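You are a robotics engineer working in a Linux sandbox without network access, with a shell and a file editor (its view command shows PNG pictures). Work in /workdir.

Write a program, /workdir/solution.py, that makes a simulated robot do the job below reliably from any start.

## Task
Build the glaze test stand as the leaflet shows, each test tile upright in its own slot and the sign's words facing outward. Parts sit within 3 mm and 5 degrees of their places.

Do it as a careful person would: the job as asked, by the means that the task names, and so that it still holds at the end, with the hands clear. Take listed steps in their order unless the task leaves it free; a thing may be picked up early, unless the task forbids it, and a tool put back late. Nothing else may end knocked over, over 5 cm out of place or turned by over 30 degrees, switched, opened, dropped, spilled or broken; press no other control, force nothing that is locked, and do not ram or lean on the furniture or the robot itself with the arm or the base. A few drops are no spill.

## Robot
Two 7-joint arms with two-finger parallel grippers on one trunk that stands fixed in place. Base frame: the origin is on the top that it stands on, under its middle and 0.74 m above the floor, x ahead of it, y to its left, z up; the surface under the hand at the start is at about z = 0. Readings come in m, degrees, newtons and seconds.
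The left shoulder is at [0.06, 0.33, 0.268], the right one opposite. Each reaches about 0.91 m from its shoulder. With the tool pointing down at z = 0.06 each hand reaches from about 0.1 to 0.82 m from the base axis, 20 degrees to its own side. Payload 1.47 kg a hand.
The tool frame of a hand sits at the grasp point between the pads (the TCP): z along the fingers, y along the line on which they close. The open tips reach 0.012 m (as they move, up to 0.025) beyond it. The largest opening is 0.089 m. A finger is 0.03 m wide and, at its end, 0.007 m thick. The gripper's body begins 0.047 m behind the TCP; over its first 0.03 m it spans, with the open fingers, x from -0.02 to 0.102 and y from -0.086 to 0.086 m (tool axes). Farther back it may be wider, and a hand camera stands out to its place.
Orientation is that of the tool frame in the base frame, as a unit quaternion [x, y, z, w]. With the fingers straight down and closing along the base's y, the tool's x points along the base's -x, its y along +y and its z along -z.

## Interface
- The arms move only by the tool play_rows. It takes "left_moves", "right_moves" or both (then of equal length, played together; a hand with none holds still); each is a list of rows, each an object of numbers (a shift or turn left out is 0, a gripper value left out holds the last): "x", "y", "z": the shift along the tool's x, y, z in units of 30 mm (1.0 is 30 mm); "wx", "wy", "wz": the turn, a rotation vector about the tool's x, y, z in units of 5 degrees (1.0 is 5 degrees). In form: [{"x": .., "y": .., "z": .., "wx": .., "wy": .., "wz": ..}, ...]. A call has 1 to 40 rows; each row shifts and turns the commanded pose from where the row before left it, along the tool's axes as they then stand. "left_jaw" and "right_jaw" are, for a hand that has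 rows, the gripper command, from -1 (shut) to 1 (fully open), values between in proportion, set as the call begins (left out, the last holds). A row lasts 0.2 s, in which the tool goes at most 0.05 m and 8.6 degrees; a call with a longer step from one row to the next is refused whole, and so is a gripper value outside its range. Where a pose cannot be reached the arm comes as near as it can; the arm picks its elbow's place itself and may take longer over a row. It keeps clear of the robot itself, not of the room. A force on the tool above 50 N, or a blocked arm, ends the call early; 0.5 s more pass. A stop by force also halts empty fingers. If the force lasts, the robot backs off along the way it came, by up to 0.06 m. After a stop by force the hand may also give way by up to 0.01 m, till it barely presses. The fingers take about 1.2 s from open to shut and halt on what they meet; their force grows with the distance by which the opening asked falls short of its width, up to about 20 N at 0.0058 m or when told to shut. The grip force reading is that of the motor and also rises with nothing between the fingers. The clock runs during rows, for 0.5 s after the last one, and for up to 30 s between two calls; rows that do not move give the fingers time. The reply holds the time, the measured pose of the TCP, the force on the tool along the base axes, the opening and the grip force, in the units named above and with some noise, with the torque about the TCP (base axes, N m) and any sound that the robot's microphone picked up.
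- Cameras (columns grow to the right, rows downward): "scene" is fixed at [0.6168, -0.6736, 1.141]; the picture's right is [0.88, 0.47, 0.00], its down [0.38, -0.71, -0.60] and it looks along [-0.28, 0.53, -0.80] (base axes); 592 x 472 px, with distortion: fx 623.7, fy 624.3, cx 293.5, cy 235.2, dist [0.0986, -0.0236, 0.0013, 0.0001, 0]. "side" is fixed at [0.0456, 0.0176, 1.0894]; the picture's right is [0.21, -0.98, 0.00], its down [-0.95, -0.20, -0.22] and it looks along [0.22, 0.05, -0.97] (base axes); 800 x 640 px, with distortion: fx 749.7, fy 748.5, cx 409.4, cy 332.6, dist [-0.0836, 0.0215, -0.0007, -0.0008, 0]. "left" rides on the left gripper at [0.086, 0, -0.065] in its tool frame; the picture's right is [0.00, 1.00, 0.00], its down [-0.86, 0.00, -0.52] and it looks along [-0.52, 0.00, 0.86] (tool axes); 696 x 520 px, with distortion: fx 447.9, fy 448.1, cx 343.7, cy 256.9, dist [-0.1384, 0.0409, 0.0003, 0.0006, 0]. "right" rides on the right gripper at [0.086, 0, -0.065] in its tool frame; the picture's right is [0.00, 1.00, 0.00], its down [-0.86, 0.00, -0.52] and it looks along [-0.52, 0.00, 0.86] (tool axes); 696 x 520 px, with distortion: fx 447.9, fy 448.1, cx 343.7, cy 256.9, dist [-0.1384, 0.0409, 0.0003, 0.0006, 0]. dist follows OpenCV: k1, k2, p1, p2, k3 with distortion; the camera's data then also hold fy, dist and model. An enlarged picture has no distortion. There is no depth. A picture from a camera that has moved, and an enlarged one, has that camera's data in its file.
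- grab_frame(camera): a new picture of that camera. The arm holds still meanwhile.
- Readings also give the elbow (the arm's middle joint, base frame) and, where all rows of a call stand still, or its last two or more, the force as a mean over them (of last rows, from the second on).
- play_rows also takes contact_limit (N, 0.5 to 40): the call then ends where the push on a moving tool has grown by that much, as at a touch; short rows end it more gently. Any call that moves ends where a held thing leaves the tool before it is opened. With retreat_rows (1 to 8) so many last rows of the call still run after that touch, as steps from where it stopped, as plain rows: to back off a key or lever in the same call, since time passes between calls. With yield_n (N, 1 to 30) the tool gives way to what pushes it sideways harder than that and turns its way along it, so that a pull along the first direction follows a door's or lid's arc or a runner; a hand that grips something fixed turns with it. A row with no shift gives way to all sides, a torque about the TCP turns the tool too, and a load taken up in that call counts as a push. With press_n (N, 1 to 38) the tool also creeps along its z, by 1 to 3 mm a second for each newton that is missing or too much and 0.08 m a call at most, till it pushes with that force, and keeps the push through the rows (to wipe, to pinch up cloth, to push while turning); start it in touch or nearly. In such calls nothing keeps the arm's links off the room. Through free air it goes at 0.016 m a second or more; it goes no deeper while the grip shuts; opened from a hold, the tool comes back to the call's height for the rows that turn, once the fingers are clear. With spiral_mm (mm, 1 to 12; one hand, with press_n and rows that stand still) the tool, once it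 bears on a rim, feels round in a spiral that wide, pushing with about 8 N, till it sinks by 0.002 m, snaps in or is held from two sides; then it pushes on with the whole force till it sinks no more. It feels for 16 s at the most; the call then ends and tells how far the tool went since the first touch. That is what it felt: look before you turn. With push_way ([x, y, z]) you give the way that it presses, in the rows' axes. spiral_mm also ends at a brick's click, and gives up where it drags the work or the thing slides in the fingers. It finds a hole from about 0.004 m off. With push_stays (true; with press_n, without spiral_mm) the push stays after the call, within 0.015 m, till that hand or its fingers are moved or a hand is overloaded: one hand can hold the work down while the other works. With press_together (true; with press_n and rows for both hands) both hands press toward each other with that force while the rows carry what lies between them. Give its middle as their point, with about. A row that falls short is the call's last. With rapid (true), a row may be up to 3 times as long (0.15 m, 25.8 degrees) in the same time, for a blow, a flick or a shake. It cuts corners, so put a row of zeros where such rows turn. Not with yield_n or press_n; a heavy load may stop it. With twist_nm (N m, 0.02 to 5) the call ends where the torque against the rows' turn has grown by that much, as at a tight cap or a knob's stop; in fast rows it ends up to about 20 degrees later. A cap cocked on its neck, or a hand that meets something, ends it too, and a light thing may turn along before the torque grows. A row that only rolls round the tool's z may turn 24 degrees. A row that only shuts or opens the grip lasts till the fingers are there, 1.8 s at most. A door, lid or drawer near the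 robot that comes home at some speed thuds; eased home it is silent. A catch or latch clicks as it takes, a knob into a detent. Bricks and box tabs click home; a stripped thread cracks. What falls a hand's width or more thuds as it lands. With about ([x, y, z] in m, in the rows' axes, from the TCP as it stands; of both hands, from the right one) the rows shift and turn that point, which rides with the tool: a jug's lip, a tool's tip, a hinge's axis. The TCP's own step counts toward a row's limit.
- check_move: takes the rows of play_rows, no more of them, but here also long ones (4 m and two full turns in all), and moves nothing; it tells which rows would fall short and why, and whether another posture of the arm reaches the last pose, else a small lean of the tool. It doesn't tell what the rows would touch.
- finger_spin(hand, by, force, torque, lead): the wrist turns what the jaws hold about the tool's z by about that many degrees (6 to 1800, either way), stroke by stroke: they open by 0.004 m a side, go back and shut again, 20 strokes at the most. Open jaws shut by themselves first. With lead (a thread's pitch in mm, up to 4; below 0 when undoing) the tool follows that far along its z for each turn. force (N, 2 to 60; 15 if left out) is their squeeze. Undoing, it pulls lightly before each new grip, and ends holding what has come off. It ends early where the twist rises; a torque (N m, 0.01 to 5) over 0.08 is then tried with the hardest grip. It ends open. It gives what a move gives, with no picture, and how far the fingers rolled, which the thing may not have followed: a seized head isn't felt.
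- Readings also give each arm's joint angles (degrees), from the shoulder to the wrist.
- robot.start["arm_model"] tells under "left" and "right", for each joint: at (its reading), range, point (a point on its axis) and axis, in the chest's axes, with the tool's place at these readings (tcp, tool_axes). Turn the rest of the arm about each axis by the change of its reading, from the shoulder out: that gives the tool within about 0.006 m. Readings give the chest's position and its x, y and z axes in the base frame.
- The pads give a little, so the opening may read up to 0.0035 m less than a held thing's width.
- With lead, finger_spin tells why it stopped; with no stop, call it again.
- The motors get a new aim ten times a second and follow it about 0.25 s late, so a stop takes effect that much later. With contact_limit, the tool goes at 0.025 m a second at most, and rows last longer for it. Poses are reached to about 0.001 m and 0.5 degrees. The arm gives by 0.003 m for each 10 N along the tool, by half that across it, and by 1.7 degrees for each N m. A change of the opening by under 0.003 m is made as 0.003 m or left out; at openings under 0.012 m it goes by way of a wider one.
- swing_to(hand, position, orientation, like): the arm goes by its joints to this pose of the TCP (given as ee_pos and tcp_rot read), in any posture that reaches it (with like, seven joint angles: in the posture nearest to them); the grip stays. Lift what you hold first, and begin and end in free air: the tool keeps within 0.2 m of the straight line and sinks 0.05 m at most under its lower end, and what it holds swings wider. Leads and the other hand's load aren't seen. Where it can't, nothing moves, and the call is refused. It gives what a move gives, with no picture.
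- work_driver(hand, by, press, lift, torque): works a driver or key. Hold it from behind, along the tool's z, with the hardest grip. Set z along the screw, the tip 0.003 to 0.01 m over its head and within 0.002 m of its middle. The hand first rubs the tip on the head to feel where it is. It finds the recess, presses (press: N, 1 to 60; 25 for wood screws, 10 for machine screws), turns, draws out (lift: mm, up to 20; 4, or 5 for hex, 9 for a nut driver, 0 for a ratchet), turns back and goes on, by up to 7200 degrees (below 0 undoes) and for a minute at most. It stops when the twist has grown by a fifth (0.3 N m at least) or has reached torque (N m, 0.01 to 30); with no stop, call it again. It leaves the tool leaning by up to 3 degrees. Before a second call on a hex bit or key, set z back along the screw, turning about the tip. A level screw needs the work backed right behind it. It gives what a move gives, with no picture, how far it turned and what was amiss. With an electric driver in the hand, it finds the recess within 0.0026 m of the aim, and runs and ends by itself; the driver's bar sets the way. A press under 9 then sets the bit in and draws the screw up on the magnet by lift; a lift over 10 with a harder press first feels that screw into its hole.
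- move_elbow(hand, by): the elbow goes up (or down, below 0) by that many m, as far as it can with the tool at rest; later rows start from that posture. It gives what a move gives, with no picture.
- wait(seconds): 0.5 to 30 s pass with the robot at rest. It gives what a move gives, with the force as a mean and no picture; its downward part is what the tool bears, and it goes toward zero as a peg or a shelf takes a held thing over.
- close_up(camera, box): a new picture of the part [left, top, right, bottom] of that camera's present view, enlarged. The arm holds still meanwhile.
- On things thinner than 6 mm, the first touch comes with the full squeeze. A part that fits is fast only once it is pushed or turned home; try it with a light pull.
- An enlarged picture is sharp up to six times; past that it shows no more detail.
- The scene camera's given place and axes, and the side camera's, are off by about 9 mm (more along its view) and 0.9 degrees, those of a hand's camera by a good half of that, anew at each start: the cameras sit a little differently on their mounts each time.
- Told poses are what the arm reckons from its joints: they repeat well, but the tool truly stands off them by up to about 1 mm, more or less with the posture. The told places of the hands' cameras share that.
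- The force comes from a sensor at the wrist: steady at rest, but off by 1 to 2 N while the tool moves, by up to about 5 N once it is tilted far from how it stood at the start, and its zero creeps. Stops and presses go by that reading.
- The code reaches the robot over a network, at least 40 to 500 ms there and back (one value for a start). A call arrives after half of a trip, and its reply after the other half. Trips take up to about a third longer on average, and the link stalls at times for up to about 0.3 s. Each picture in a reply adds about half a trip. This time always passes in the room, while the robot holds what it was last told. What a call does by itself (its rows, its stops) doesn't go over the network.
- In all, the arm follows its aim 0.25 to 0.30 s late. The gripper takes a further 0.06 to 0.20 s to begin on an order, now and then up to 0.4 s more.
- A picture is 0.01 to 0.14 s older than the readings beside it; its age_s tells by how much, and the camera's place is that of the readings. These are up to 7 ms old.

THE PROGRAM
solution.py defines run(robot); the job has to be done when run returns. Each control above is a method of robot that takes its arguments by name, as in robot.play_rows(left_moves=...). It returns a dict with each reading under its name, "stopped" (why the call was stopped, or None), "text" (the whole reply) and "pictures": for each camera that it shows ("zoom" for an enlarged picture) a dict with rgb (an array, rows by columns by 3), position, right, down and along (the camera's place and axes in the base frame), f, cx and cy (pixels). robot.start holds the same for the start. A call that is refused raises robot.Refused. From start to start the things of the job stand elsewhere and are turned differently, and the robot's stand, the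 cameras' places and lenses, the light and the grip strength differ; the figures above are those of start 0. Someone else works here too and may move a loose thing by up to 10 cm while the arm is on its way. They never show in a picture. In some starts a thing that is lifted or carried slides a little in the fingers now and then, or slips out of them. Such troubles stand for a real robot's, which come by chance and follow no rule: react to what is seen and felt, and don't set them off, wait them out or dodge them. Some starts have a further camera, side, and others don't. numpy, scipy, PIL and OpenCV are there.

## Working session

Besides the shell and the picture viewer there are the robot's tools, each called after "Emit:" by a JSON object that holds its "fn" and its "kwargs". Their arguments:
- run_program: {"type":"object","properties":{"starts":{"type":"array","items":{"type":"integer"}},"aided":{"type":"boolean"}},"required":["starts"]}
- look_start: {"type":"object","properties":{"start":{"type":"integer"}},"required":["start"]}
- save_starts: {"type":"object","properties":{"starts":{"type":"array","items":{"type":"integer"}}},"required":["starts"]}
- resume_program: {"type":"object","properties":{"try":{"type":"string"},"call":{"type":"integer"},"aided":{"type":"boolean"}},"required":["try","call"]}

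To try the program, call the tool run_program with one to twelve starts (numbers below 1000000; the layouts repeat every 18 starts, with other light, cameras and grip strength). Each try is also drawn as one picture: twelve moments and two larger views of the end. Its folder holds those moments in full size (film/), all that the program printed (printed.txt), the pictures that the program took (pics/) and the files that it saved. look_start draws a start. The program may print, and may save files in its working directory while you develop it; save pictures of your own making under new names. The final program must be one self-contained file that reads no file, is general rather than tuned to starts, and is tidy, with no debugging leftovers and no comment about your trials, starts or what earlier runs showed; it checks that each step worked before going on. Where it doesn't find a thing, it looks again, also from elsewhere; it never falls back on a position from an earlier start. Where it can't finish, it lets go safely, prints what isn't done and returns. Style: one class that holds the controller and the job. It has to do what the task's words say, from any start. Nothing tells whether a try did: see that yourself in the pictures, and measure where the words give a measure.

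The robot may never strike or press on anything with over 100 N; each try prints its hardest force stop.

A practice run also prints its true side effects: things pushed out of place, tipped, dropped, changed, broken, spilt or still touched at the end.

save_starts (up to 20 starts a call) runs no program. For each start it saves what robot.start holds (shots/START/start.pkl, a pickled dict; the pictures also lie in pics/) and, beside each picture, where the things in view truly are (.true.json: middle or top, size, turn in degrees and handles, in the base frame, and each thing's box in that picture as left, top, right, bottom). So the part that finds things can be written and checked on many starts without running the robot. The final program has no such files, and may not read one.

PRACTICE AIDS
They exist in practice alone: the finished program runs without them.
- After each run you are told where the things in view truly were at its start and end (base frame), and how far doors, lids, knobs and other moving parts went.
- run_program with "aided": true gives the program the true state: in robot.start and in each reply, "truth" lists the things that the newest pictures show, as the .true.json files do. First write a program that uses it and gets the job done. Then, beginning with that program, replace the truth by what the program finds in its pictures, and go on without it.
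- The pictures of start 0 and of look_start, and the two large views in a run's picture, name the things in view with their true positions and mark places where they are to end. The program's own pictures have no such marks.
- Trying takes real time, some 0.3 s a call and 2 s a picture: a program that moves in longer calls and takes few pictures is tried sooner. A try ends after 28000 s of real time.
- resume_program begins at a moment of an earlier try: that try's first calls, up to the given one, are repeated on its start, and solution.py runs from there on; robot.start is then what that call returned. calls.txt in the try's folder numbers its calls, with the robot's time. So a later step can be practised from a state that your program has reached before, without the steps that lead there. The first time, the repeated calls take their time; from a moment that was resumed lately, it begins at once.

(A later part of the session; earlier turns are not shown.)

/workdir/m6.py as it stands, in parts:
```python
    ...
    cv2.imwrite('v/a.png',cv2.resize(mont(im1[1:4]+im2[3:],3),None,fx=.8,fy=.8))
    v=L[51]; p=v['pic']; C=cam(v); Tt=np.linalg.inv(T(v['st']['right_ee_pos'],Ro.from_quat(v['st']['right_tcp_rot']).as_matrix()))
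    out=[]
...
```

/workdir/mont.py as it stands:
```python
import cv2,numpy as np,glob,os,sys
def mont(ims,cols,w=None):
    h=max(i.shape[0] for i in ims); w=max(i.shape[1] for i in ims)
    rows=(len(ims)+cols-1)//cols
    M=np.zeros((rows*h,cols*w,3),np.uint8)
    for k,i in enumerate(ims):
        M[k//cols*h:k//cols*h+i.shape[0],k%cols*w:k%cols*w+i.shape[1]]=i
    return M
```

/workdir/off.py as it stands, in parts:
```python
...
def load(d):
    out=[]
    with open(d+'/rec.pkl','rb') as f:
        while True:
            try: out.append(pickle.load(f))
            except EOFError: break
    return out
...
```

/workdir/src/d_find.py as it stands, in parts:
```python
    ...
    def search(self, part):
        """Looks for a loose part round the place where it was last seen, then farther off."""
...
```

```bash
cd /workdir && cat devtools.py devrec.py devrun.py; cat summ.sh L lk.py; ls runs | tail -15; ./L 019_start16 296 312 200
```

```text
def overlay(b,view,parts,scale=1,gamma=.6,im=None,col=(0,255,0)):
    if im is None:
        im=(255*(view.image[...,::-1].clip(0,255)/255)**gamma).astype('u1')
        im=cv2.resize(im,None,fx=scale,fy=scale,interpolation=cv2.INTER_CUBIC)
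    P,_=b.visible_edges(view,parts,900)
    for q in (project(view,P)+.5)*scale-.5:
        cv2.circle(im,(int(q[0]*16),int(q[1]*16)),10,col,-1,cv2.LINE_AA,4)
    return im

import pickle as _pickle, time as _time, traceback as _tb
np.set_printoptions(suppress=True, precision=2, linewidth=200)
class Recorder:
    def __init__(s, robot):
        s.r = robot; s.start = robot.start; s.Refused = robot.Refused; s.f = open('rec.pkl', 'wb'); s.n = 0
        s.dump('start', {}, robot.start)
    def dump(s, name, kw, rep):
        rep = dict(rep)
        if 'pictures' in rep:
            rep['pictures'] = {k: {**p, 'rgb': cv2.imencode('.png', p['rgb'])[1]} for k, p in rep['pictures'].items() if k not in ('scene', 'side')}
        _pickle.dump((name, kw, rep), s.f); s.f.flush()
    def __getattr__(s, name):
        def call(**kw):
            s.n += 1
            try: rep = getattr(s.r, name)(**kw)
            except s.Refused as e:
                s.dump(name, kw, {'refused': str(e)}); print('REFUSED', name, str(e)[:200]); raise
            s.dump(name, kw, rep); return rep
        return call
DROPS = {}
class Dev(StandBuilder):
    quiet = 0; armed = None
    def __init__(s, robot):
        s.lf = open('log.txt', 'w')
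        super().__init__(robot)
        s.dice = np.random.default_rng(int(abs(robot.start['left_ee_pos'][0] * 1e4 + robot.start['pictures']['left']['rgb'].sum())) + DROPS.get('seed', 0))
    def log(s, *a):
        print(f'[{s.robot.n} {s.reply["time_s"]:.0f}s]', *a, file=s.lf, flush=True)
    def draw(s, views, parts):
        for v in views:
            v.over = overlay(s, v, parts, im=getattr(v, 'over', None), col=[(0, 255, 0), (255, 0, 255), (255, 255, 0)][getattr(v, 'nfit', 0) % 3]); v.nfit = getattr(v, 'nfit', 0) + 1
            cv2.imwrite(f'o{v.call:03d}_fit.jpg', v.over)
    def look(s, *a, **k):
        v = super().look(*a, **k); v.call = s.robot.n
        why = [f.name for f in _tb.extract_stack()[:-1] if f.name not in ('look', 'views_of')][::-1][:4]
        with open('looks.pkl', 'ab') as f: _pickle.dump((v.call, a[0], why, s.parts, s.mount), f)
        return v
    def fit(s, views, parts, spread, base=None):
        before = parts[0].pose
        r = super().fit(views, parts, spread, base)
        if not s.quiet and parts[0].kind != 'fingers':
            s.log('   fit', parts[0].kind, len(parts), '%.2f %.0f' % (r.share, r.score), between(before, parts[0].pose)); s.draw(views, parts)
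        return r
    def best_fit(s, views, part, poses, spread, base=None):
        before = part.pose
        s.quiet += 1; r = super().best_fit(views, part, poses, spread, base); s.quiet -= 1
        s.log('   best', part.kind, len(poses), '%.2f %.0f' % (r.share, r.score), between(before, part.pose)); s.draw(views, [part])
        return r
    def best_sighting(s, views, part, poses, spread):
        s.quiet += 1; r = super().best_sighting(views, part, poses, spread); s.quiet -= 1
        s.log('   sight', part.kind, len(poses), '%.2f %.0f' % (r.share, r.score), s.middle(part), part.pose[2, :3]); s.draw(views, [part])
        return r
    def find(s, view, part, places):
        s.quiet += 1; r = super().find(view, part, places); s.quiet -= 1
        s.log('find', part.name, r, part.pose[:3, 3], '%.1f' % heading(part.pose)); return r
    def level_camera(s, hand):
        m = s.mount[hand]; super().level_camera(hand)
        s.log('mount', hand, between(CAMERA_MOUNT, m), between(CAMERA_MOUNT, s.mount[hand]), s.plinth.pose[:3, 3])
    def play(s, hand, poses, opening=None, **o):
        part = s.held(hand)
        if part is not None and s.armed is not None and len(poses) > 1:
            if s.armed < len(poses):
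                k, s.armed = s.armed, None
                if k and not super().play(hand, poses[:k], opening, **o): return False
                s.log('  INJECT', part.name, (s.tool(hand) @ part.grip)[:3, 3])
                part.hand = None; part.pose = s.tool(hand) @ part.grip
                super().play(hand, poses[k:k + 2] + [poses[k:k + 2][-1]], part.width + 9)
                super().play(hand, [raised(s.aim[hand], 10), raised(s.aim[hand], 20), raised(s.aim[hand], 40)], part.width + 9)
                part.known, part.fallen = False, True
                return False
            s.armed -= len(poses)
        r = super().play(hand, poses, opening, **o)
        if not r: s.log('  STOP', hand, (s.reply['stopped'] or '')[:14], between(poses[-1], s.tool(hand)), s.reply[hand + '_force'], o.get('contact_limit'), '' if s.reply['stopped'] else s.joints(hand))
        return r
    def raise_elbow(s, hand):
        j, t = s.joints(hand), s.tool(hand); super().raise_elbow(hand)
        if abs(j[2]) > 45: s.log('  ELBOW', hand, j, s.joints(hand), between(t, s.tool(hand)))
    def set_jaw(s, hand, opening):
        super().set_jaw(hand, opening); s.log('  jaw', opening, '%.1f' % s.opening(hand), s.reply[hand + '_force'], s.joints(hand))
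    def plan(s, part, seats, failed):
        t = _time.process_time(); p = super().plan(part, seats, failed)
        s.log('PLAN' if part.hand is None else 'HELD', part.name, p and (p.act.func.__name__, getattr(getattr(p, 'holder', None), 'kind', ''), p.hold.hand, p.hold.width, p.hold.pose[:3, 3], round(slant(part.pose @ p.hold.pose)), round(float(p.hold.room), 1), round(float(p.merit), 2)), '%.1fs' % (_time.process_time() - t))
        return p
    def measure(s, part, holder, seat, wide):
        r = super().measure(part, holder, seat, wide)
        s.log('  measure', r, between(holder.pose @ seat, part.pose)); return r
    def place(s, part, holder, seat):
        j = part.jams; super().place(part, holder, seat)
        s.log('RESULT', part.name, 'seated' if part.on is holder else 'jam' if part.jams > j else 'held' if part.hand else 'loose')
    def hand_over(s, part, taker, pose):
        super().hand_over(part, taker, pose); s.armed = None; s.log('HANDED', part.name, part.hand == taker.hand, taker.width, taker.pose[:3, 3])
    def show(s, part):
        super().show(part); s.log('SHOWN', part.name, part.sure)
    def lay_down(s, part):
        super().lay_down(part); s.log('LAID', part.name, part.pose[:3, 3])
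    def search(s, part):
        s.dump(f'search{s.robot.n:03d}.pkl'); t = _time.process_time()
        r = super().search(part); s.log('SEARCH', part.name, r, s.middle(part), 'up', part.pose[2, :3], 'read', part.sure, '%.0fs' % (_time.process_time() - t)); return r
    def lost_load(s, hand):
        r = super().lost_load(hand)
        if r: s.log('  LOST', s.tool(hand)[:3, 3], s.reply['text'][:200].replace('\n', ' ')); print('LOST at call', s.robot.n)
        return r
    def dump(s, name):
        _pickle.dump({k: v for k, v in vars(s).items() if k not in ('robot', 'lf', 'reply', 'lens')}, open(name, 'wb'))
    def transfer(s, part, holder, seat):
        s.dump(f'state{s.robot.n:03d}.pkl')
        s.armed = int(s.dice.integers(*DROPS.get('rows', (5, 30)))) if s.dice.random() < DROPS.get(part.kind, 0) else None
        r = super().transfer(part, holder, seat); s.log('DONE' if r else 'GAVEUP', part.name); return r

def run(robot):
    b = Dev(Recorder(robot))
    try: b.build(); print('finished')
    except RuntimeError as e: print('Not done:', e)
#!/bin/bash
for d in /workdir/runs/$1_start*; do echo -n "== $(basename $d) "; awk '{ if ($3=="PLAN") {p=1; printf " %s", substr($4,1,3)} else if ($3=="RESULT") {if ($NF!="seated") printf "(%s%s)", $NF, $1; else printf "."} else if ($3=="LOST"||$3=="INJECT"||$3=="LAID"||$3=="GAVEUP") printf "<%s%s>", $3, $1; else if ($3=="SEARCH"||$3=="HANDED"||$3=="SHOWN") printf "<%s%s>", substr($3,1,4), ($0 ~ /True.*(up|$)/ && ($5=="True"||$6=="True")) ? "" : "-NO" $1; else if ($3=="find") {if (p) printf "<find %s>", $4} else if ($3=="STOP" && $5!="stopped") printf "<short%s>", $1 }' $d/log.txt; echo " | $(tail -1 $d/printed.txt)"; done
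#!/bin/bash
awk -v a=$2 -v b=$3 '{n=substr($1,2)+0; if (n>=a && n<=b) print}' /workdir/runs/$1/log.txt | tr -s ' ' | cut -c1-${4:-170}
from off import *
exec(source()); exec(open('/workdir/devtools.py').read())
import copy
class Run:
    def __init__(s,d):
        s.d=d; s.t=Tape('/workdir/runs/'+d); s.looks={}
        with open(f'/workdir/runs/{d}/looks.pkl','rb') as f:
            while True:
                try: l=pickle.load(f); s.looks[l[0]]=l
                except EOFError: break
    def at(s,k,*more):
        """builder with the state at look k, and the views k, more..."""
        b=StandBuilder(s.t); _,hand,why,parts,mount=copy.deepcopy(s.looks[k]); b.parts,b.mount=parts,mount
        for p in parts:
            if p.kind in('leaflet','plinth','block','setter'): setattr(b,p.kind,p)
        vs=[]
        for j in (*more,k):
            s.t.at(b,j); vs.append(b.look(s.looks[j][1])); vs[-1].call=j
        return b,(vs if more else vs[0])
018_start2
018_start3
018_start4
018_start6
018_start8
019_start10
019_start11
019_start13
019_start16
019_start17
019_start2
019_start3
019_start4
019_start6
019_start8
[296 827s] fit setter 6 0.79 47 [ 0.1 0.5 0. 0. 0. -0.03]
[296 827s] fit tile 1 0.78 25 [-0.09 -0. 0. 0. 0. 0.05]
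[298 833s] jaw 0 33.9 [-0.4, 0.3, 0.3] [-43.7 -8.5 5.3 156.4 0.5 43.9 -3.4]
[299 835s] HELD white tile ('place', 'rail', 'right', 34, array([ 5.82, -0. , 53.2 ]), 12, 3.0, 3.0) 0.0s
[302 844s] fit tile 1 0.68 16 [-1.51 0.09 3.86 0.01 3.22 0.02]
[302 844s] fit plinth 10 0.60 92 [ 0.2 -0.33 0. 0. 0. 0.52]
[302 844s] fit rail 1 0.80 43 [ 0.05 -0.63 0. 0. 0. -0.07]
[302 844s] measure True [-0.29 0.08 55.44 -0.05 3.15 -0.52]
[303 848s] STOP right stopped in row [-1.7 0.19 -9.18 0.23 0.05 -0.21] [0.0, 0.2, 0.6] 4 
[303 848s] RESULT white tile held
[303 848s] HELD white tile ('place', 'rail', 'right', 34, array([ 4.55, -0.09, 49.67]), 12, 3.0, 3.0) 0.0s
[306 851s] fit tile 1 0.79 20 [-1.25 -0.02 -0.46 -0.01 7.4 -0. ]
[306 851s] fit plinth 10 0.59 88 [ 0.09 -0.23 0. 0. 0. 0.15]
[306 851s] fit rail 1 0.83 45 [ 0.01 -0.49 0. 0. 0. -0.2 ]
[306 851s] measure True [-1.32 0.43 51.27 -0.1 7.48 0.14]
[307 854s] STOP right stopped in row [-0.27 0.54 -8.53 -0.12 -0.12 -0.16] [0.2, 0.1, 1.4] 4 
[307 854s] RESULT white tile held
[307 854s] HELD white tile ('place', 'rail', 'right', 34, array([-0.71, -0.08, 50.46]), 9, 3.0, 3.0) 0.0s
[310 858s] fit tile 1 0.80 22 [ 1.3 -0.01 0.95 -0.07 -6.36 -0. ]
[310 858s] fit plinth 10 0.62 83 [-0.26 -0.11 0. 0. 0. -0.12]
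[310 858s] fit rail 1 0.81 41 [ 0.03 -0.23 0. 0. 0. -0.05]
[310 858s] measure True [ 1.74 0.35 52.19 0.35 -6.5 -0.39]
[311 861s] STOP right stopped in row [-2. 0.46 -9.38 -0.3 0.05 -0.11] [0.0, -0.2, 0.8] 4 
[311 861s] RESULT white tile held
[311 861s] HELD white tile ('place', 'rail', 'right', 34, array([ 3.5 , -0.13, 49.43]), 1, 3.0, 3.0) 0.0s
```

```bash
cd /workdir && ./L 019_start16 312 345 160 | grep -v "plinth 10\|fit rail" ; cat show.py; python3 show.py 019_start16 0.6 3 302 306 310 314 r302 r306
```

```text
[314 864s] fit tile 1 0.75 18 [-1.01 0.03 -0.61 -0.01 4.89 -0.03]
[314 864s] measure True [-0.4 0.09 51.22 -0.26 4.78 0.13]
[315 868s] STOP right stopped in row [-1.97 0.07 -8.57 0.05 -0.14 0.35] [0.0, -0.2, 0.6] 4 
[315 868s] RESULT white tile held
[315 868s] HELD white tile ('place', 'rail', 'right', 34, array([ 0.23, -0.17, 50.25]), 8, 3.0, 3.0) 0.0s
[318 871s] fit tile 1 0.77 20 [ 0.34 0.01 1.26 -0.03 -1.74 -0.01]
[318 871s] measure True [ 1.47 0.18 52.77 0.06 -1.7 0.19]
[319 875s] STOP right stopped in row [ -1.73 0.58 -10.03 0.01 0.22 -0.19] [0.5, 0.0, 0.6] 4 
[319 875s] RESULT white tile held
[319 875s] HELD white tile ('place', 'rail', 'right', 34, array([ 1.38, -0.2 , 48.97]), 3, 3.0, 3.0) 0.0s
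[322 878s] fit tile 1 0.80 21 [-0.68 -0.04 -1.47 -0.03 3.17 0.03]
[322 878s] measure True [ 0.26 0.38 50.28 0.26 2.97 -0.2 ]
[323 882s] STOP right stopped in row [-1.21 -0.3 -8.4 -0.24 -0.65 0.23] [0.4, 0.1, 1.0] 4 
[323 882s] RESULT white tile held
[323 882s] HELD white tile ('place', 'rail', 'right', 34, array([-0.73, -0.19, 50.48]), 4, 3.0, 3.0) 0.0s
[326 885s] fit tile 1 0.78 20 [ 0.45 -0. 1.35 -0.05 -3.16 -0.01]
[326 885s] measure True [ 0.97 -0.1 53.26 0.06 -3.35 0.32]
[327 889s] STOP right stopped in row [-1.63 -0.37 -9.78 -0.18 0.1 -0.12] [-0.2, 0.0, 1.1] 4 
[327 889s] RESULT white tile held
[327 889s] HELD white tile ('place', 'rail', 'right', 34, array([ 1.53, -0.22, 49.12]), 1, 3.0, 3.0) 0.0s
[330 892s] fit tile 1 0.80 21 [-0.56 -0.01 -1.34 0.02 3.01 0.05]
[330 892s] measure True [ 0.18 -0.09 50.02 -0.09 2.86 -0.39]
[331 895s] STOP right stopped in row [-1.38 0.54 -8.37 0.06 -0.5 -0.03] [0.1, 0.1, 1.2] 4 
[331 895s] RESULT white tile held
[331 895s] HELD white tile ('place', 'rail', 'right', 34, array([-0.56, -0.2 , 50.5 ]), 4, 3.0, 3.0) 0.0s
[334 898s] fit tile 1 0.80 22 [ 1.18 0.02 0.86 0.03 -6.13 0.03]
[334 898s] measure True [ 2.67 0.31 52.86 0.08 -6.4 0.15]
[335 902s] STOP right stopped in row [-3.19 0.02 -9.12 0.09 0.01 -0.11] [-0.1, -0.1, 0.7] 4 
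[335 902s] RESULT white tile held
[335 902s] HELD white tile ('place', 'rail', 'right', 34, array([ 3.56, -0.2 , 49.54]), 1, 3.0, 3.0) 0.0s
[338 905s] fit tile 1 0.73 17 [-0.66 -0.01 -0.33 -0.03 4.34 -0.03]
[338 905s] measure True [ 1.02 0.2 51.75 0.04 4.25 -0.01]
[339 909s] STOP right stopped in row [-1.53 -0.33 -8.58 -0.28 0.02 0.11] [0.1, 0.1, 1.1] 4 
[339 909s] RESULT white tile held
[339 909s] HELD white tile ('place', 'rail', 'right', 34, array([ 0.44, -0.21, 50.04]), 7, 3.0, 3.0) 0.0s
[342 912s] fit tile 1 0.76 19 [-0.34 -0.01 0.61 0.03 -0.41 0.09]
[342 912s] measure True [ 0.23 0.19 52.62 0.03 -0.42 0.01]
[343 916s] STOP right stopped in row [-1.63 0.09 -9.48 0.21 -0.15 -0.01] [0.2, -0.1, 1.0] 4 
[343 916s] RESULT white tile held
[343 916s] HELD white tile ('place', 'rail', 'right', 34, array([ 1.13, -0.17, 49.43]), 3, 3.0, 3.0) 0.0s
import sys,cv2,glob
from mont import mont
d=sys.argv[1]; sc=float(sys.argv[2]); cols=int(sys.argv[3]); ims=[]
from off import *
L=None
def raw(k):
    global L
    L=L or load('runs/'+d); return decode(L[k][2])['pictures']['zoom']['rgb'][...,::-1].copy()
for k in sys.argv[4:]:
    f=glob.glob(f"runs/{d}/o{int(k):03d}_*.jpg")[0] if k.isdigit() else f"runs/{d}/{k}"
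    im=cv2.resize(raw(int(k[1:])) if k[0]=='r' and k[1:].isdigit() else cv2.imread(f),None,fx=sc,fy=sc,interpolation=cv2.INTER_AREA); cv2.putText(im,k,(4,16),0,.55,(0,0,255),2); ims.append(im)
cv2.imwrite('v/a.png',mont(ims,cols))
```

View /workdir/v/a.png

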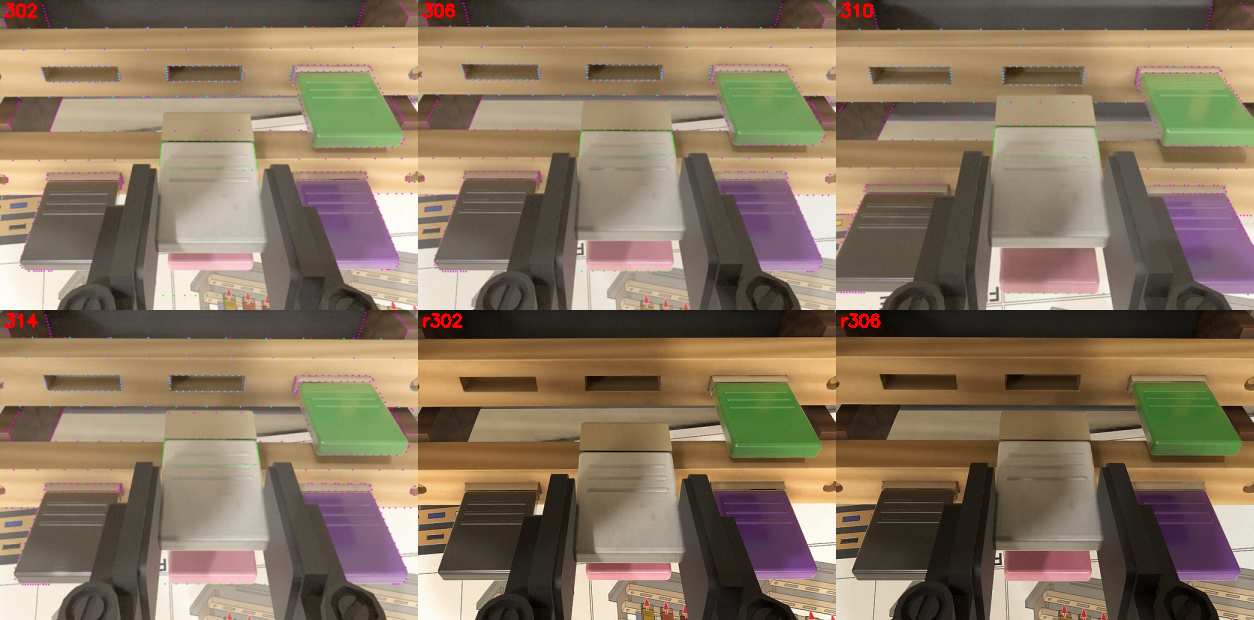

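```bash
cd /workdir && ./summ.sh 019 | cut -c1-600; for s in 11 13; do n=$(grep -n "PLAN sign" runs/019_start$s/log.txt | head -1 | cut -d: -f1); tail -n +$n runs/019_start$s/log.txt | tr -s ' ' | grep -v "fit plinth\|fit block" | cut -c1-150 | head -24; echo; done
```

```text
== 019_start10  sid. sid. rai. rai. rai. pur. pin. bla(jam[201)<LAID[207> | Refused: row 1 steps farther than a row can; nothing moved
== 019_start11  sid. sid. rai. rai. rai. pur. pin. bla. gre. whi. blu. red. ora. yel. sig(jam[351)<SHOW>. | finished
== 019_start13  sid. sid. rai. rai. rai<LOST[127><SEAR> rai. pur. pin. bla. gre. whi. blu. red. ora. yel. sig(jam[359)<SHOW>. | finished
== 019_start16  sid. sid(jam[75). rai<LOST[96>(loose[96)<SEAR> rai<LOST[123>(loose[123)<SEAR> rai. rai. rai. pur. pin. bla. gre. whi(held[303)(held[307)(held[311)(held[315)(held[319)(held[323)(held[327)(held[331)(held[335)(held[339)(held[343)(held[347)(held[351)(held[355)(held[359)(held[363)(held[367)(held[371)(held[375)(held[379)(held[383)(held[387)(held[391)<LAID[396><GAVEUP[396> blu. red. ora. yel<short[487><short[488>. sig. | Not done: not in place: white tile
== 019_start17  sid. sid. rai. rai. rai. pur. pin. bla. gre. whi. blu. red. ora. yel. sig. | finished
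== 019_start2  sid. sid. rai. rai(jam[114). rai. pur. pin. bla. gre. whi. blu. red. ora(jam[316). yel. sig(held[369)<LOST[371><SHOW-NO[371><SEAR> sig. | finished
== 019_start3  sid. sid. rai<find rail><find rail> rai. rai(held[120)<SHOW><HAND>. rai. pur. pin. bla<short[223> bla<short[226> bla. gre. whi. blu. red. ora<short[337> ora. yel. sig. | finished
== 019_start4  sid. sid. rai. rai. rai. pur. pin. bla. gre. whi. blu. red. ora. yel. sig<LOST[347><short[348><short[350><short[351><short[352><short[354><short[355><short[357><short[368><SEAR> sig<SHOW-NO[392><SHOW>. | finished
== 019_start6  sid. sid. rai<find rail><find rail> rai. rai. rai(jam[144). pur. pin. bla. gre. whi. blu. red. ora. yel. sig. sig. | finished
== 019_start8  sid. sid(held[69)<SHOW-NO[74><SHOW-NO[79><SHOW-NO[84><SHOW-NO[89><SHOW-NO[94><LAID[98> | ValueError: operands could not be broadcast together with shapes (160,160) (160,0) (160,160) 
[331 782s] PLAN sign ('place', 'plinth', 'right', 6, array([ 0. , -29. , 43.14]), 0, 3.0, 2.17) 0.5s
[332 784s] ELBOW left [ 11.8 -6.5 49.3 126.6 5.9 57.8 -91.9] [ 11.8 -6.5 49.3 126.6 5.9 57.8 -91.9] [-0.14 0.04 -0. 0. -0. 0. ]
[335 799s] fit sign 1 0.76 13 [-0.4 0.23 0. 0. 0. 0.03]
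[337 802s] fit sign 1 0.84 27 [-0.26 0.04 0. 0. 0. 0.09]
[339 807s] jaw 0 6.0 [-0.3, 0.0, -0.1] [ 32.1 40.2 45.5 105.5 -36.9 50.4 3.7]
[340 809s] HELD sign ('place', 'plinth', 'right', 6, array([ 0. , -28.6, 43.7]), 0, 3.0, 3.0) 0.0s
[341 810s] ELBOW right [ 30.9 37.6 47.4 105.3 -34.5 52.9 2.3] [ 55. 28.5 18.7 106.8 -12.4 46.7 -11.8] [ 0.1 0.1 -0. 0. 0. 0. ]
[344 814s] fit sign 1 0.87 29 [-0.18 0.56 0.54 0.31 0.03 -0.03]
[344 814s] measure True [-10.77 -0.81 51.5 0.33 0.28 -0.59]
[346 818s] fit sign 1 0.91 32 [-0.02 1.06 -0.02 -0.41 -0.17 0.03]
[346 818s] measure True [-0.03 1.63 14.52 -0.32 -0.29 -0.03]
[348 820s] fit sign 1 0.85 28 [ 0.02 0.18 0.32 0.15 -0.07 0.02]
[348 820s] measure True [ 0.11 -0.42 13.84 0.14 -0.03 0.03]
[349 823s] STOP right stopped in row [ 1.34 0.13 -12.78 -0.02 -0.01 0.13] [-0.3, -0.1, 0.6] 8 
[351 825s] RESULT sign jam
[355 835s] best sign 88 0.63 14 [-0.01 -2.55 -2.05 -2.8 0. 0.01]
[356 844s] SHOWN sign True
[356 844s] HELD sign ('place', 'plinth', 'right', 6, array([ 0.44, -30.18, 43.4 ]), 0, 3.0, 1.09) 0.0s
[358 848s] fit sign 1 0.85 27 [ 0.13 0.14 -0.49 0.04 0.12 -0.06]
[358 848s] measure True [-12.37 -2.2 50.12 -0.32 0.19 0.12]
[360 852s] fit sign 1 0.89 30 [-0.01 0. -0.05 0.01 0.03 0.01]
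[360 852s] measure True [ 0.49 0.08 13.67 0.12 -0.06 0.2 ]
[362 854s] fit sign 1 0.89 30 [-0.06 -0. -0.06 -0.01 -0.01 -0.03]
[362 854s] measure True [ 0.43 -0.17 14.23 0.1 -0.05 -0.32]

[343 788s] PLAN sign ('place', 'plinth', 'right', 6, array([ 0. , -29. , 43.14]), 0, 3.0, 2.17) 1.1s
[346 805s] fit sign 1 0.82 16 [-0. 0.14 0. 0. 0. -0.03]
[348 808s] fit sign 1 0.81 25 [-0.1 0.02 0. 0. 0. -0.04]
[350 813s] jaw 0 5.9 [0.3, 0.4, -0.1] [ 35.2 41.6 35.4 96.8 -30. 51.5 -7. ]
[351 815s] HELD sign ('place', 'plinth', 'right', 6, array([ 0. , -28.95, 43.8 ]), 0, 3.0, 3.0) 0.0s
[354 819s] fit sign 1 0.81 26 [-0.28 0.19 0.24 0.04 -0.06 0.03]
[354 819s] measure True [-10.69 -0.24 50.43 0.23 0.07 0.3 ]
[356 823s] fit sign 1 0.86 29 [ 0.02 0.05 -0.01 0.02 -0.11 0.04]
[356 823s] measure True [-0.33 -0.55 13.53 0.26 -0. -0.16]
[357 826s] STOP right stopped in row [ 0.22 0.43 -12.31 -0.1 -0.44 -0.03] [0.6, 0.3, 0.4] 8 
[359 829s] RESULT sign jam
[363 838s] best sign 88 0.66 16 [-0.01 -1.88 -2.08 -2.6 0. 0.01]
[364 848s] SHOWN sign True
[364 848s] HELD sign ('place', 'plinth', 'right', 6, array([ 0.45, -29.41, 44.39]), 0, 3.0, 3.0) 0.0s
[366 852s] fit sign 1 0.74 22 [ 0.05 -0.13 0.13 0.46 0.07 -0.03]
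[366 852s] measure True [-11.9 -0.99 50.56 0.03 0.01 -0.1 ]
[368 856s] fit sign 1 0.85 28 [0. 0.14 0.17 0.18 0.01 0.01]
[368 856s] measure True [-0.46 0.04 14.73 0.2 -0.01 -0.13]
[371 864s] jaw 13 12.9 [0.2, 0.4, 0.3] [ 15.2 2.3 43.3 149.6 -1.2 27.4 -30.6]
[375 869s] fit sign 1 0.85 24 [-0.83 -1.03 -1.52 -0.55 -0.09 -0.2 ]
[375 869s] RESULT sign seated
[375 869s] DONE sign
```

```bash
cd /workdir && ./L 019_start4 344 369 210 | grep -v "fit "; python3 - <<'E'
from off import *
L=load('runs/019_start4')
for k in range(347,360):
    n,kw,r=L[k]
    print(k,n,[len(v) for kk,v in kw.items() if 'moves' in kk],[kk for kk in kw if 'moves' in kk], r.get('left_ee_pos'), r.get('right_ee_pos'), r.get('right_elbow'), r.get('left_elbow'), (r.get('text') or r.get('refused'))[:150].replace('\n',' '))
E
```

```text
[346 821s] jaw 0 5.9 [0.4, -0.3, 0.2] [ 44.8 45.3 30.9 88.3 -26.9 54. 14.8]
[347 822s] LOST [285.3 245.4 75. ] time_s: 822.5 left_ee_pos: [0.2223, 0.6911, 0.3983] left_tcp_rot: [0.985, 0.173, -0.002, 0.001] left_force: [1.4, 0.6, -0.1] left_torque: [-0.09, 0.22, 0.0] left_opening: 0.08
[347 822s] STOP right stopped in row [-0.82 0.55 -0.86 0. 0. 0.18] [0.8, -0.2, 0.1] 12 
[348 826s] STOP right [-23.3 -5.7 70.59 -2.89 -1.5 79.14] [0.8, 0.0, 0.2] None [ 32.6 39.9 49.1 89.2 -30.9 65.2 -57.8]
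[349 827s] ELBOW right [ 32.6 39.9 49.1 89.2 -30.9 65.2 -57.8] [ 55.9 30.8 16.9 90.4 -8.4 59.9 -71. ] [ 0.06 0.08 -0.1 0.03 0.11 0.14]
[350 828s] STOP right [-0.23 -0.05 15. 0.03 0.11 0.14] [0.7, -0.1, 0.3] None [ 55.8 30.8 17.1 90.5 -8.6 59.9 -70.9]
[351 829s] STOP right [ -5.31 0.26 235.34 0. -0. 0. ] [0.7, -0.1, 0.2] None [ 55.8 30.8 17.1 90.5 -8.6 59.9 -70.9]
[352 833s] STOP left [-120.23 13.17 -57.5 1.84 -1.04 -45.12] [1.4, 0.3, 0.2] None [-14. -43.7 9.8 145.2 8.8 78.5 -98.6]
[354 835s] STOP right [-270.59 -886.41 240.5 1.9 0.17 -165.66] [0.7, 0.1, 0.3] None [ 55.6 29.9 17.3 89.3 -8.3 62. -71.1]
[355 836s] STOP right [ -4.63 -0.88 125.73 0.94 -0.05 0.37] [1.2, -1.3, -8.9] None [ 55.4 27.4 18.6 77.2 -7.2 77.3 -71.5]
[356 840s] STOP left stopped in row [-17.86 26.81 -36.21 -16.74 -5.78 126.55] [1.3, 0.8, -0.1] None 
[357 849s] STOP right [-12.32 15.87 31. 0.68 -4.08 3.68] [0.7, -0.1, 0.2] None [-19.9 -16.9 -39.5 105.9 -12.6 91. -33.9]
[365 863s] sight sign 22 0.49 33 [295.62 273.46 24.79] [-0.02 0.01 1. ]
[368 895s] STOP right [-12.11 -9.63 -3.47 -0.06 -0.13 2.41] [0.7, -0.5, 0.4] None [ 37.1 46.1 49.4 75.9 -31.8 73.5 -91.2]
[369 896s] ELBOW right [ 37.1 46.1 49.4 75.9 -31.8 73.5 -91.2] [ 55. 37.4 20. 77.2 -9.9 68.3 -102.6] [-0.42 -0.18 0.28 0. -0. -0. ]
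347 play_rows [6] ['right_moves'] [0.2223, 0.6911, 0.3983] [0.2853, 0.2454, 0.075] [0.2071, -0.1479, 0.4519] [0.0409, 0.3169, 0.565] time_s: 822.5 left_ee_pos: [0.2223, 0.6911, 0.3983] left_tcp_rot: [0.985, 0.173, -0.002, 0.001] left_force: [1.4, 0.6, -0.1] left_torque: [-0.09, 0.22
348 play_rows [23] ['right_moves'] [0.2223, 0.6911, 0.3983] [0.2679, 0.2358, 0.1446] [0.2191, -0.1811, 0.471] [0.0409, 0.3169, 0.565] time_s: 825.5 left_ee_pos: [0.2223, 0.6911, 0.3983] left_tcp_rot: [0.985, 0.173, -0.002, 0.001] left_force: [1.4, 0.5, -0.1] left_torque: [-0.08, 0.23
349 move_elbow [] [] [0.2223, 0.6911, 0.3983] [0.2679, 0.2359, 0.1447] [0.1557, -0.1621, 0.4939] [0.0409, 0.3169, 0.565] time_s: 827.0 left_ee_pos: [0.2223, 0.6911, 0.3983] left_tcp_rot: [0.985, 0.173, -0.002, 0.001] left_force: [1.4, 0.3, -0.1] left_torque: [-0.06, 0.24
350 play_rows [2] ['right_moves'] [0.2223, 0.6911, 0.3983] [0.2678, 0.2358, 0.1446] [0.1557, -0.1621, 0.4939] [0.0409, 0.3169, 0.565] time_s: 828.0 left_ee_pos: [0.2223, 0.6911, 0.3983] left_tcp_rot: [0.985, 0.173, -0.002, 0.001] left_force: [1.4, 0.4, 0.0] left_torque: [-0.06, 0.23,
351 play_rows [7] ['right_moves'] [0.2223, 0.6911, 0.3983] [0.2678, 0.2359, 0.1446] [0.1557, -0.1621, 0.4939] [0.0409, 0.3169, 0.565] time_s: 828.9 left_ee_pos: [0.2223, 0.6911, 0.3983] left_tcp_rot: [0.985, 0.173, -0.002, 0.001] left_force: [1.3, 0.4, 0.1] left_torque: [-0.07, 0.22,
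352 play_rows [23] ['left_moves'] [0.3256, 0.3263, 0.2738] [0.2678, 0.2359, 0.1446] [0.1557, -0.1621, 0.4939] [-0.0978, 0.281, 0.5159] time_s: 832.6 left_ee_pos: [0.3256, 0.3263, 0.2738] left_tcp_rot: [0.708, -0.706, 0.011, 0.012] left_force: [1.4, 0.3, 0.2] left_torque: [-0.06, 0.23,
353 play_rows [2] ['right_moves'] [0.3259, 0.3267, 0.274] [0.2674, 0.2365, 0.1598] [0.154, -0.1651, 0.4969] [-0.0978, 0.281, 0.5159] time_s: 833.9 left_ee_pos: [0.3259, 0.3267, 0.274] left_tcp_rot: [0.709, -0.705, 0.012, 0.013] left_force: [1.3, 0.3, 0.2] left_torque: [-0.07, 0.22, 
354 play_rows [40] ['right_moves'] [0.3259, 0.3267, 0.274] [0.2689, 0.2355, 0.1595] [0.154, -0.1651, 0.4969] [-0.0978, 0.281, 0.5159] time_s: 834.8 left_ee_pos: [0.3259, 0.3267, 0.274] left_tcp_rot: [0.709, -0.705, 0.012, 0.013] left_force: [1.2, 0.2, 0.2] left_torque: [-0.05, 0.2, 0
355 play_rows [7] ['right_moves'] [0.3273, 0.3274, 0.2788] [0.2698, 0.2337, 0.2542] [0.1479, -0.1731, 0.5049] [-0.096, 0.282, 0.517] time_s: 836.3 left_ee_pos: [0.3273, 0.3274, 0.2788] left_tcp_rot: [0.709, -0.705, 0.017, 0.017] left_force: [0.8, 1.3, 8.7] left_torque: [-0.42, 0.49,
356 play_rows [32] ['left_moves'] [0.2857, 0.3255, 0.2579] [0.3031, 0.224, 0.2543] [0.162, -0.1821, 0.5049] [-0.1691, 0.2679, 0.4478] time_s: 840.0 left_ee_pos: [0.2857, 0.3255, 0.2579] left_tcp_rot: [0.993, 0.066, 0.076, 0.063] left_force: [1.3, 0.8, -0.1] left_torque: [-0.13, 0.25,
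357 play_rows [40] ['right_moves'] [0.2854, 0.3259, 0.2579] [0.203, -0.7007, 0.369] [0.005, -0.3459, 0.5599] [-0.1651, 0.265, 0.4519] time_s: 848.8 left_ee_pos: [0.2854, 0.3259, 0.2579] left_tcp_rot: [0.993, 0.077, 0.066, 0.051] left_force: [1.4, 0.6, 0.1] left_mean force: [1.35, 0.5
358 play_rows [2] ['right_moves'] [0.2854, 0.3259, 0.2579] [0.2028, -0.7003, 0.3796] [0.007, -0.346, 0.5601] [-0.1651, 0.265, 0.4519] time_s: 849.9 left_ee_pos: [0.2854, 0.3259, 0.2579] left_tcp_rot: [0.993, 0.077, 0.066, 0.051] left_force: [1.4, 0.7, 0.0] left_torque: [-0.12, 0.24, 
359 swing_to [] [] [0.2854, 0.3259, 0.2579] [0.2199, -0.6896, 0.3994] [0.0481, -0.3098, 0.5651] [-0.1651, 0.265, 0.4519] time_s: 851.7 left_ee_pos: [0.2854, 0.3259, 0.2579] left_tcp_rot: [0.993, 0.078, 0.066, 0.051] left_force: [1.2, 0.6, 0.0] left_torque: [-0.11, 0.21, 
```

```bash
cd /workdir && ./L 019_start3 218 228 210 | grep -v "fit "; ./L 019_start3 334 338 210 | grep -v "fit ";  ./L 019_start16 482 490 210 | grep -v "fit "; python3 - <<'E'
from off import *
for d,ks in (('019_start3',(223,226,337)),('019_start16',(487,488))):
  L=load('runs/'+d)
  for k in ks:
    n,kw,r=L[k]
    print(k,n,[len(v) for kk,v in kw.items() if 'moves' in kk],[kk for kk in kw if 'moves' in kk], r.get('left_ee_pos'), r.get('right_ee_pos'), r.get('right_elbow'), r.get('left_elbow'), (r.get('text') or r.get('refused'))[:300].replace('\n',' '))
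E
```

```text
[219 566s] RESULT pink tile seated
[219 566s] DONE pink tile
[219 566s] PLAN black tile ('place', 'rail', 'right', 34, array([12.91, 0. , 54.61]), 32, 1.6, 0.88) 1.0s
[223 582s] STOP right [-3.29 -0.13 -4.13 0.12 -0.06 -0.13] [-0.8, 1.3, 1.4] None [-29.6 -40.4 37.6 170.7 7.5 72.4 -36. ]
[223 582s] PLAN black tile ('place', 'rail', 'right', 34, array([12.91, 0. , 61.61]), 32, 1.7, 0.2) 1.1s
[226 588s] STOP right [-2.16 -0.52 -4.6 -0.23 -0.13 -0.14] [-0.4, 1.2, 1.4] None [-29.8 -40.5 38.4 170.6 7.9 72.3 -35.8]
[226 588s] PLAN black tile ('place', 'rail', 'right', 8, array([ 0. , -13.11, 61.93]), 32, 2.1, -0.46) 1.2s
[336 860s] RESULT red tile seated
[336 860s] DONE red tile
[336 860s] PLAN orange tile ('place', 'rail', 'left', 34, array([ 5.06, 0. , 52.94]), 12, 3.0, 2.26) 0.2s
[337 863s] STOP left [-44.46 64.9 -15.03 -0.12 -3.93 -1.32] [-0.5, -0.2, 0.0] None [ 41.1 36.5 34.8 83. -13. 65.5 -76.6]
[337 863s] PLAN orange tile ('place', 'rail', 'left', 34, array([ 5.06, 0. , 52.94]), 12, 3.0, 1.86) 0.5s
[483 1251s] jaw 41 40.8 [0.1, -0.1, 0.4] [ 39.1 -36. -5.4 175.2 -18.8 32.1 -130.5]
[487 1270s] STOP left [ -4.5 -2.17 -58.83 0.09 -0.33 -0.62] [-1.2, -0.6, -0.4] None [ 32.5 24.7 45. 88.8 -18.3 74. -69.2]
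[488 1272s] STOP left [-15.14 -20.52 -57.93 -0.09 -0.35 -59.68] [-1.2, -0.7, -0.1] None [ 32.2 24.6 45.2 89.2 -18.3 73.7 -70.1]
[489 1273s] ELBOW left [ 32.2 24.6 45.2 89.2 -18.3 73.7 -70.1] [ 42.7 21.3 31.3 89.4 -11.7 72.5 -74.3] [-0.89 -0.05 0.11 0. 0. 0. ]
223 play_rows [9] ['right_moves'] [0.2229, 0.6906, 0.3985] [0.1793, -0.3722, 0.0959] [-0.062, -0.224, 0.518] [0.0221, 0.3249, 0.563] time_s: 581.9 left_ee_pos: [0.2229, 0.6906, 0.3985] left_tcp_rot: [0.985, 0.171, 0.002, 0.002] left_force: [0.1, -0.4, 0.3] left_torque: [0.05, 0.01, 0.01] left_opening: 0.0889 left_finger_force: 0.1 left_joint angles: [-38.8, -15.8, -22.2, 103.8, -5.6, 90.9, -40.6] left_elbow: [0.0221, 0.3249, 0.56
226 play_rows [10] ['right_moves'] [0.2228, 0.6906, 0.3985] [0.1803, -0.3713, 0.0957] [-0.062, -0.2229, 0.518] [0.0221, 0.3249, 0.563] time_s: 588.1 left_ee_pos: [0.2228, 0.6906, 0.3985] left_tcp_rot: [0.985, 0.171, 0.002, 0.002] left_force: [-0.2, -0.2, 0.2] left_torque: [0.03, -0.04, 0.01] left_opening: 0.0889 left_finger_force: 0.1 left_joint angles: [-38.8, -15.8, -22.2, 103.8, -5.6, 90.9, -40.6] left_elbow: [0.0221, 0.3249, 0.
337 play_rows [10] ['left_moves'] [0.2786, -0.2505, 0.1694] [0.2201, -0.6902, 0.4] [0.0481, -0.3109, 0.5649] [0.1979, 0.1699, 0.4781] time_s: 863.0 left_ee_pos: [0.2786, -0.2505, 0.1694] left_tcp_rot: [-0.24, 0.968, -0.014, -0.069] left_force: [-0.5, -0.2, 0.0] left_torque: [0.02, -0.07, 0.0] left_opening: 0.0889 left_finger_force: 0.1 left_joint angles: [41.1, 36.5, 34.8, 83.0, -13.0, 65.5, -76.6] left_elbow: [0.1979, 0.1699, 0.4
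487 play_rows [38] ['left_moves'] [0.2717, -0.1998, 0.2484] [0.2196, -0.6901, 0.4001] [0.0468, -0.309, 0.565] [0.172, 0.2149, 0.519] time_s: 1270.5 left_ee_pos: [0.2717, -0.1998, 0.2484] left_tcp_rot: [-0.266, 0.964, 0.0, 0.003] left_force: [-1.2, -0.6, -0.4] left_torque: [0.06, -0.16, 0.0] left_opening: 0.0888 left_finger_force: 0.0 left_joint angles: [32.5, 24.7, 45.0, 88.8, -18.3, 74.0, -69.2] left_elbow: [0.172, 0.2149, 0.519
488 play_rows [11] ['left_moves'] [0.2708, -0.1991, 0.2475] [0.2197, -0.6901, 0.4001] [0.0468, -0.309, 0.565] [0.1718, 0.2162, 0.5191] time_s: 1271.7 left_ee_pos: [0.2708, -0.1991, 0.2475] left_tcp_rot: [-0.258, 0.966, 0.0, 0.003] left_force: [-1.2, -0.7, -0.1] left_torque: [0.07, -0.17, 0.0] left_opening: 0.0888 left_finger_force: 0.1 left_joint angles: [32.2, 24.6, 45.2, 89.2, -18.3, 73.7, -70.1] left_elbow: [0.1718, 0.2162, 0.51
```

```bash
cd /workdir && python3 - <<'E'
from off import *
import glob,re,collections
rows=[]
for d in sorted(glob.glob('runs/01[6-9]_start*')):
    try: L=load(d)
    except Exception as e: continue
    for k,(n,kw,r) in enumerate(L):
        t=r.get('text','')
        m=re.search(r'chest axes: \[\[.*?\]\]\s*(.*)',t,re.S)
        if m and ('meet' in m.group(1) or 'short' in m.group(1) or 'reach' in m.group(1)) and n=='play_rows':
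            h='left' if 'left_moves' in kw else 'right'
            print(d[5:],k,h,np.round(np.array(r[h+'_ee_pos'])*1000),np.round(r[h+'_tcp_rot'],2),'|',m.group(1)[:170].replace('\n',' '))
E
```

```text
(no output)
```

```bash
cd /workdir && python3 - <<'E'
from off import *
L=load('runs/019_start4')
print(L[348][2]['text'][-900:])
print([k for k in L[348][2]])
E
```

```text
e_s: 825.5
left_ee_pos: [0.2223, 0.6911, 0.3983]
left_tcp_rot: [0.985, 0.173, -0.002, 0.001]
left_force: [1.4, 0.5, -0.1]
left_torque: [-0.08, 0.23, 0.0]
left_opening: 0.0888
left_finger_force: 0.1
left_joint angles: [-55.0, -14.3, -8.9, 103.6, -2.3, 90.9, -43.7]
left_elbow: [0.0409, 0.3169, 0.565]
right_ee_pos: [0.2679, 0.2358, 0.1446]
right_tcp_rot: [0.294, 0.956, 0.003, -0.01]
right_force: [0.8, 0.0, 0.2]
right_torque: [0.0, 0.1, -0.01]
right_opening: 0.0884
right_finger_force: 0.1
right_joint angles: [32.6, 39.9, 49.1, 89.2, -30.9, 65.2, -57.8]
right_elbow: [0.2191, -0.1811, 0.471]
right hand out of reach, approached as far as the arm can: row 11 (row 11: the arm would meet the other arm; short by 0.007 m and 8.0 degrees)
right joints allow a turn about the tool's z of: [250.0, 0.0]
chest position: [0.0, -0.0003, 0.2679]
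chest axes: [[1.0, 0.0, 0.0], [0.0, 1.0, 0.0], [0.0, 0.0, 1.0]]
['stopped', 'text', 'time_s', 'left_ee_pos', 'left_tcp_rot', 'left_force', 'left_torque', 'left_opening', 'left_finger_force', 'left_joint angles', 'left_elbow', 'right_ee_pos', 'right_tcp_rot', 'right_force', 'right_torque', 'right_opening', 'right_finger_force', 'right_joint angles', 'right_elbow', 'right hand out of reach, approached as far as the arm can', "right joints allow a turn about the tool's z of", 'chest position', 'chest axes', 'pictures']
```

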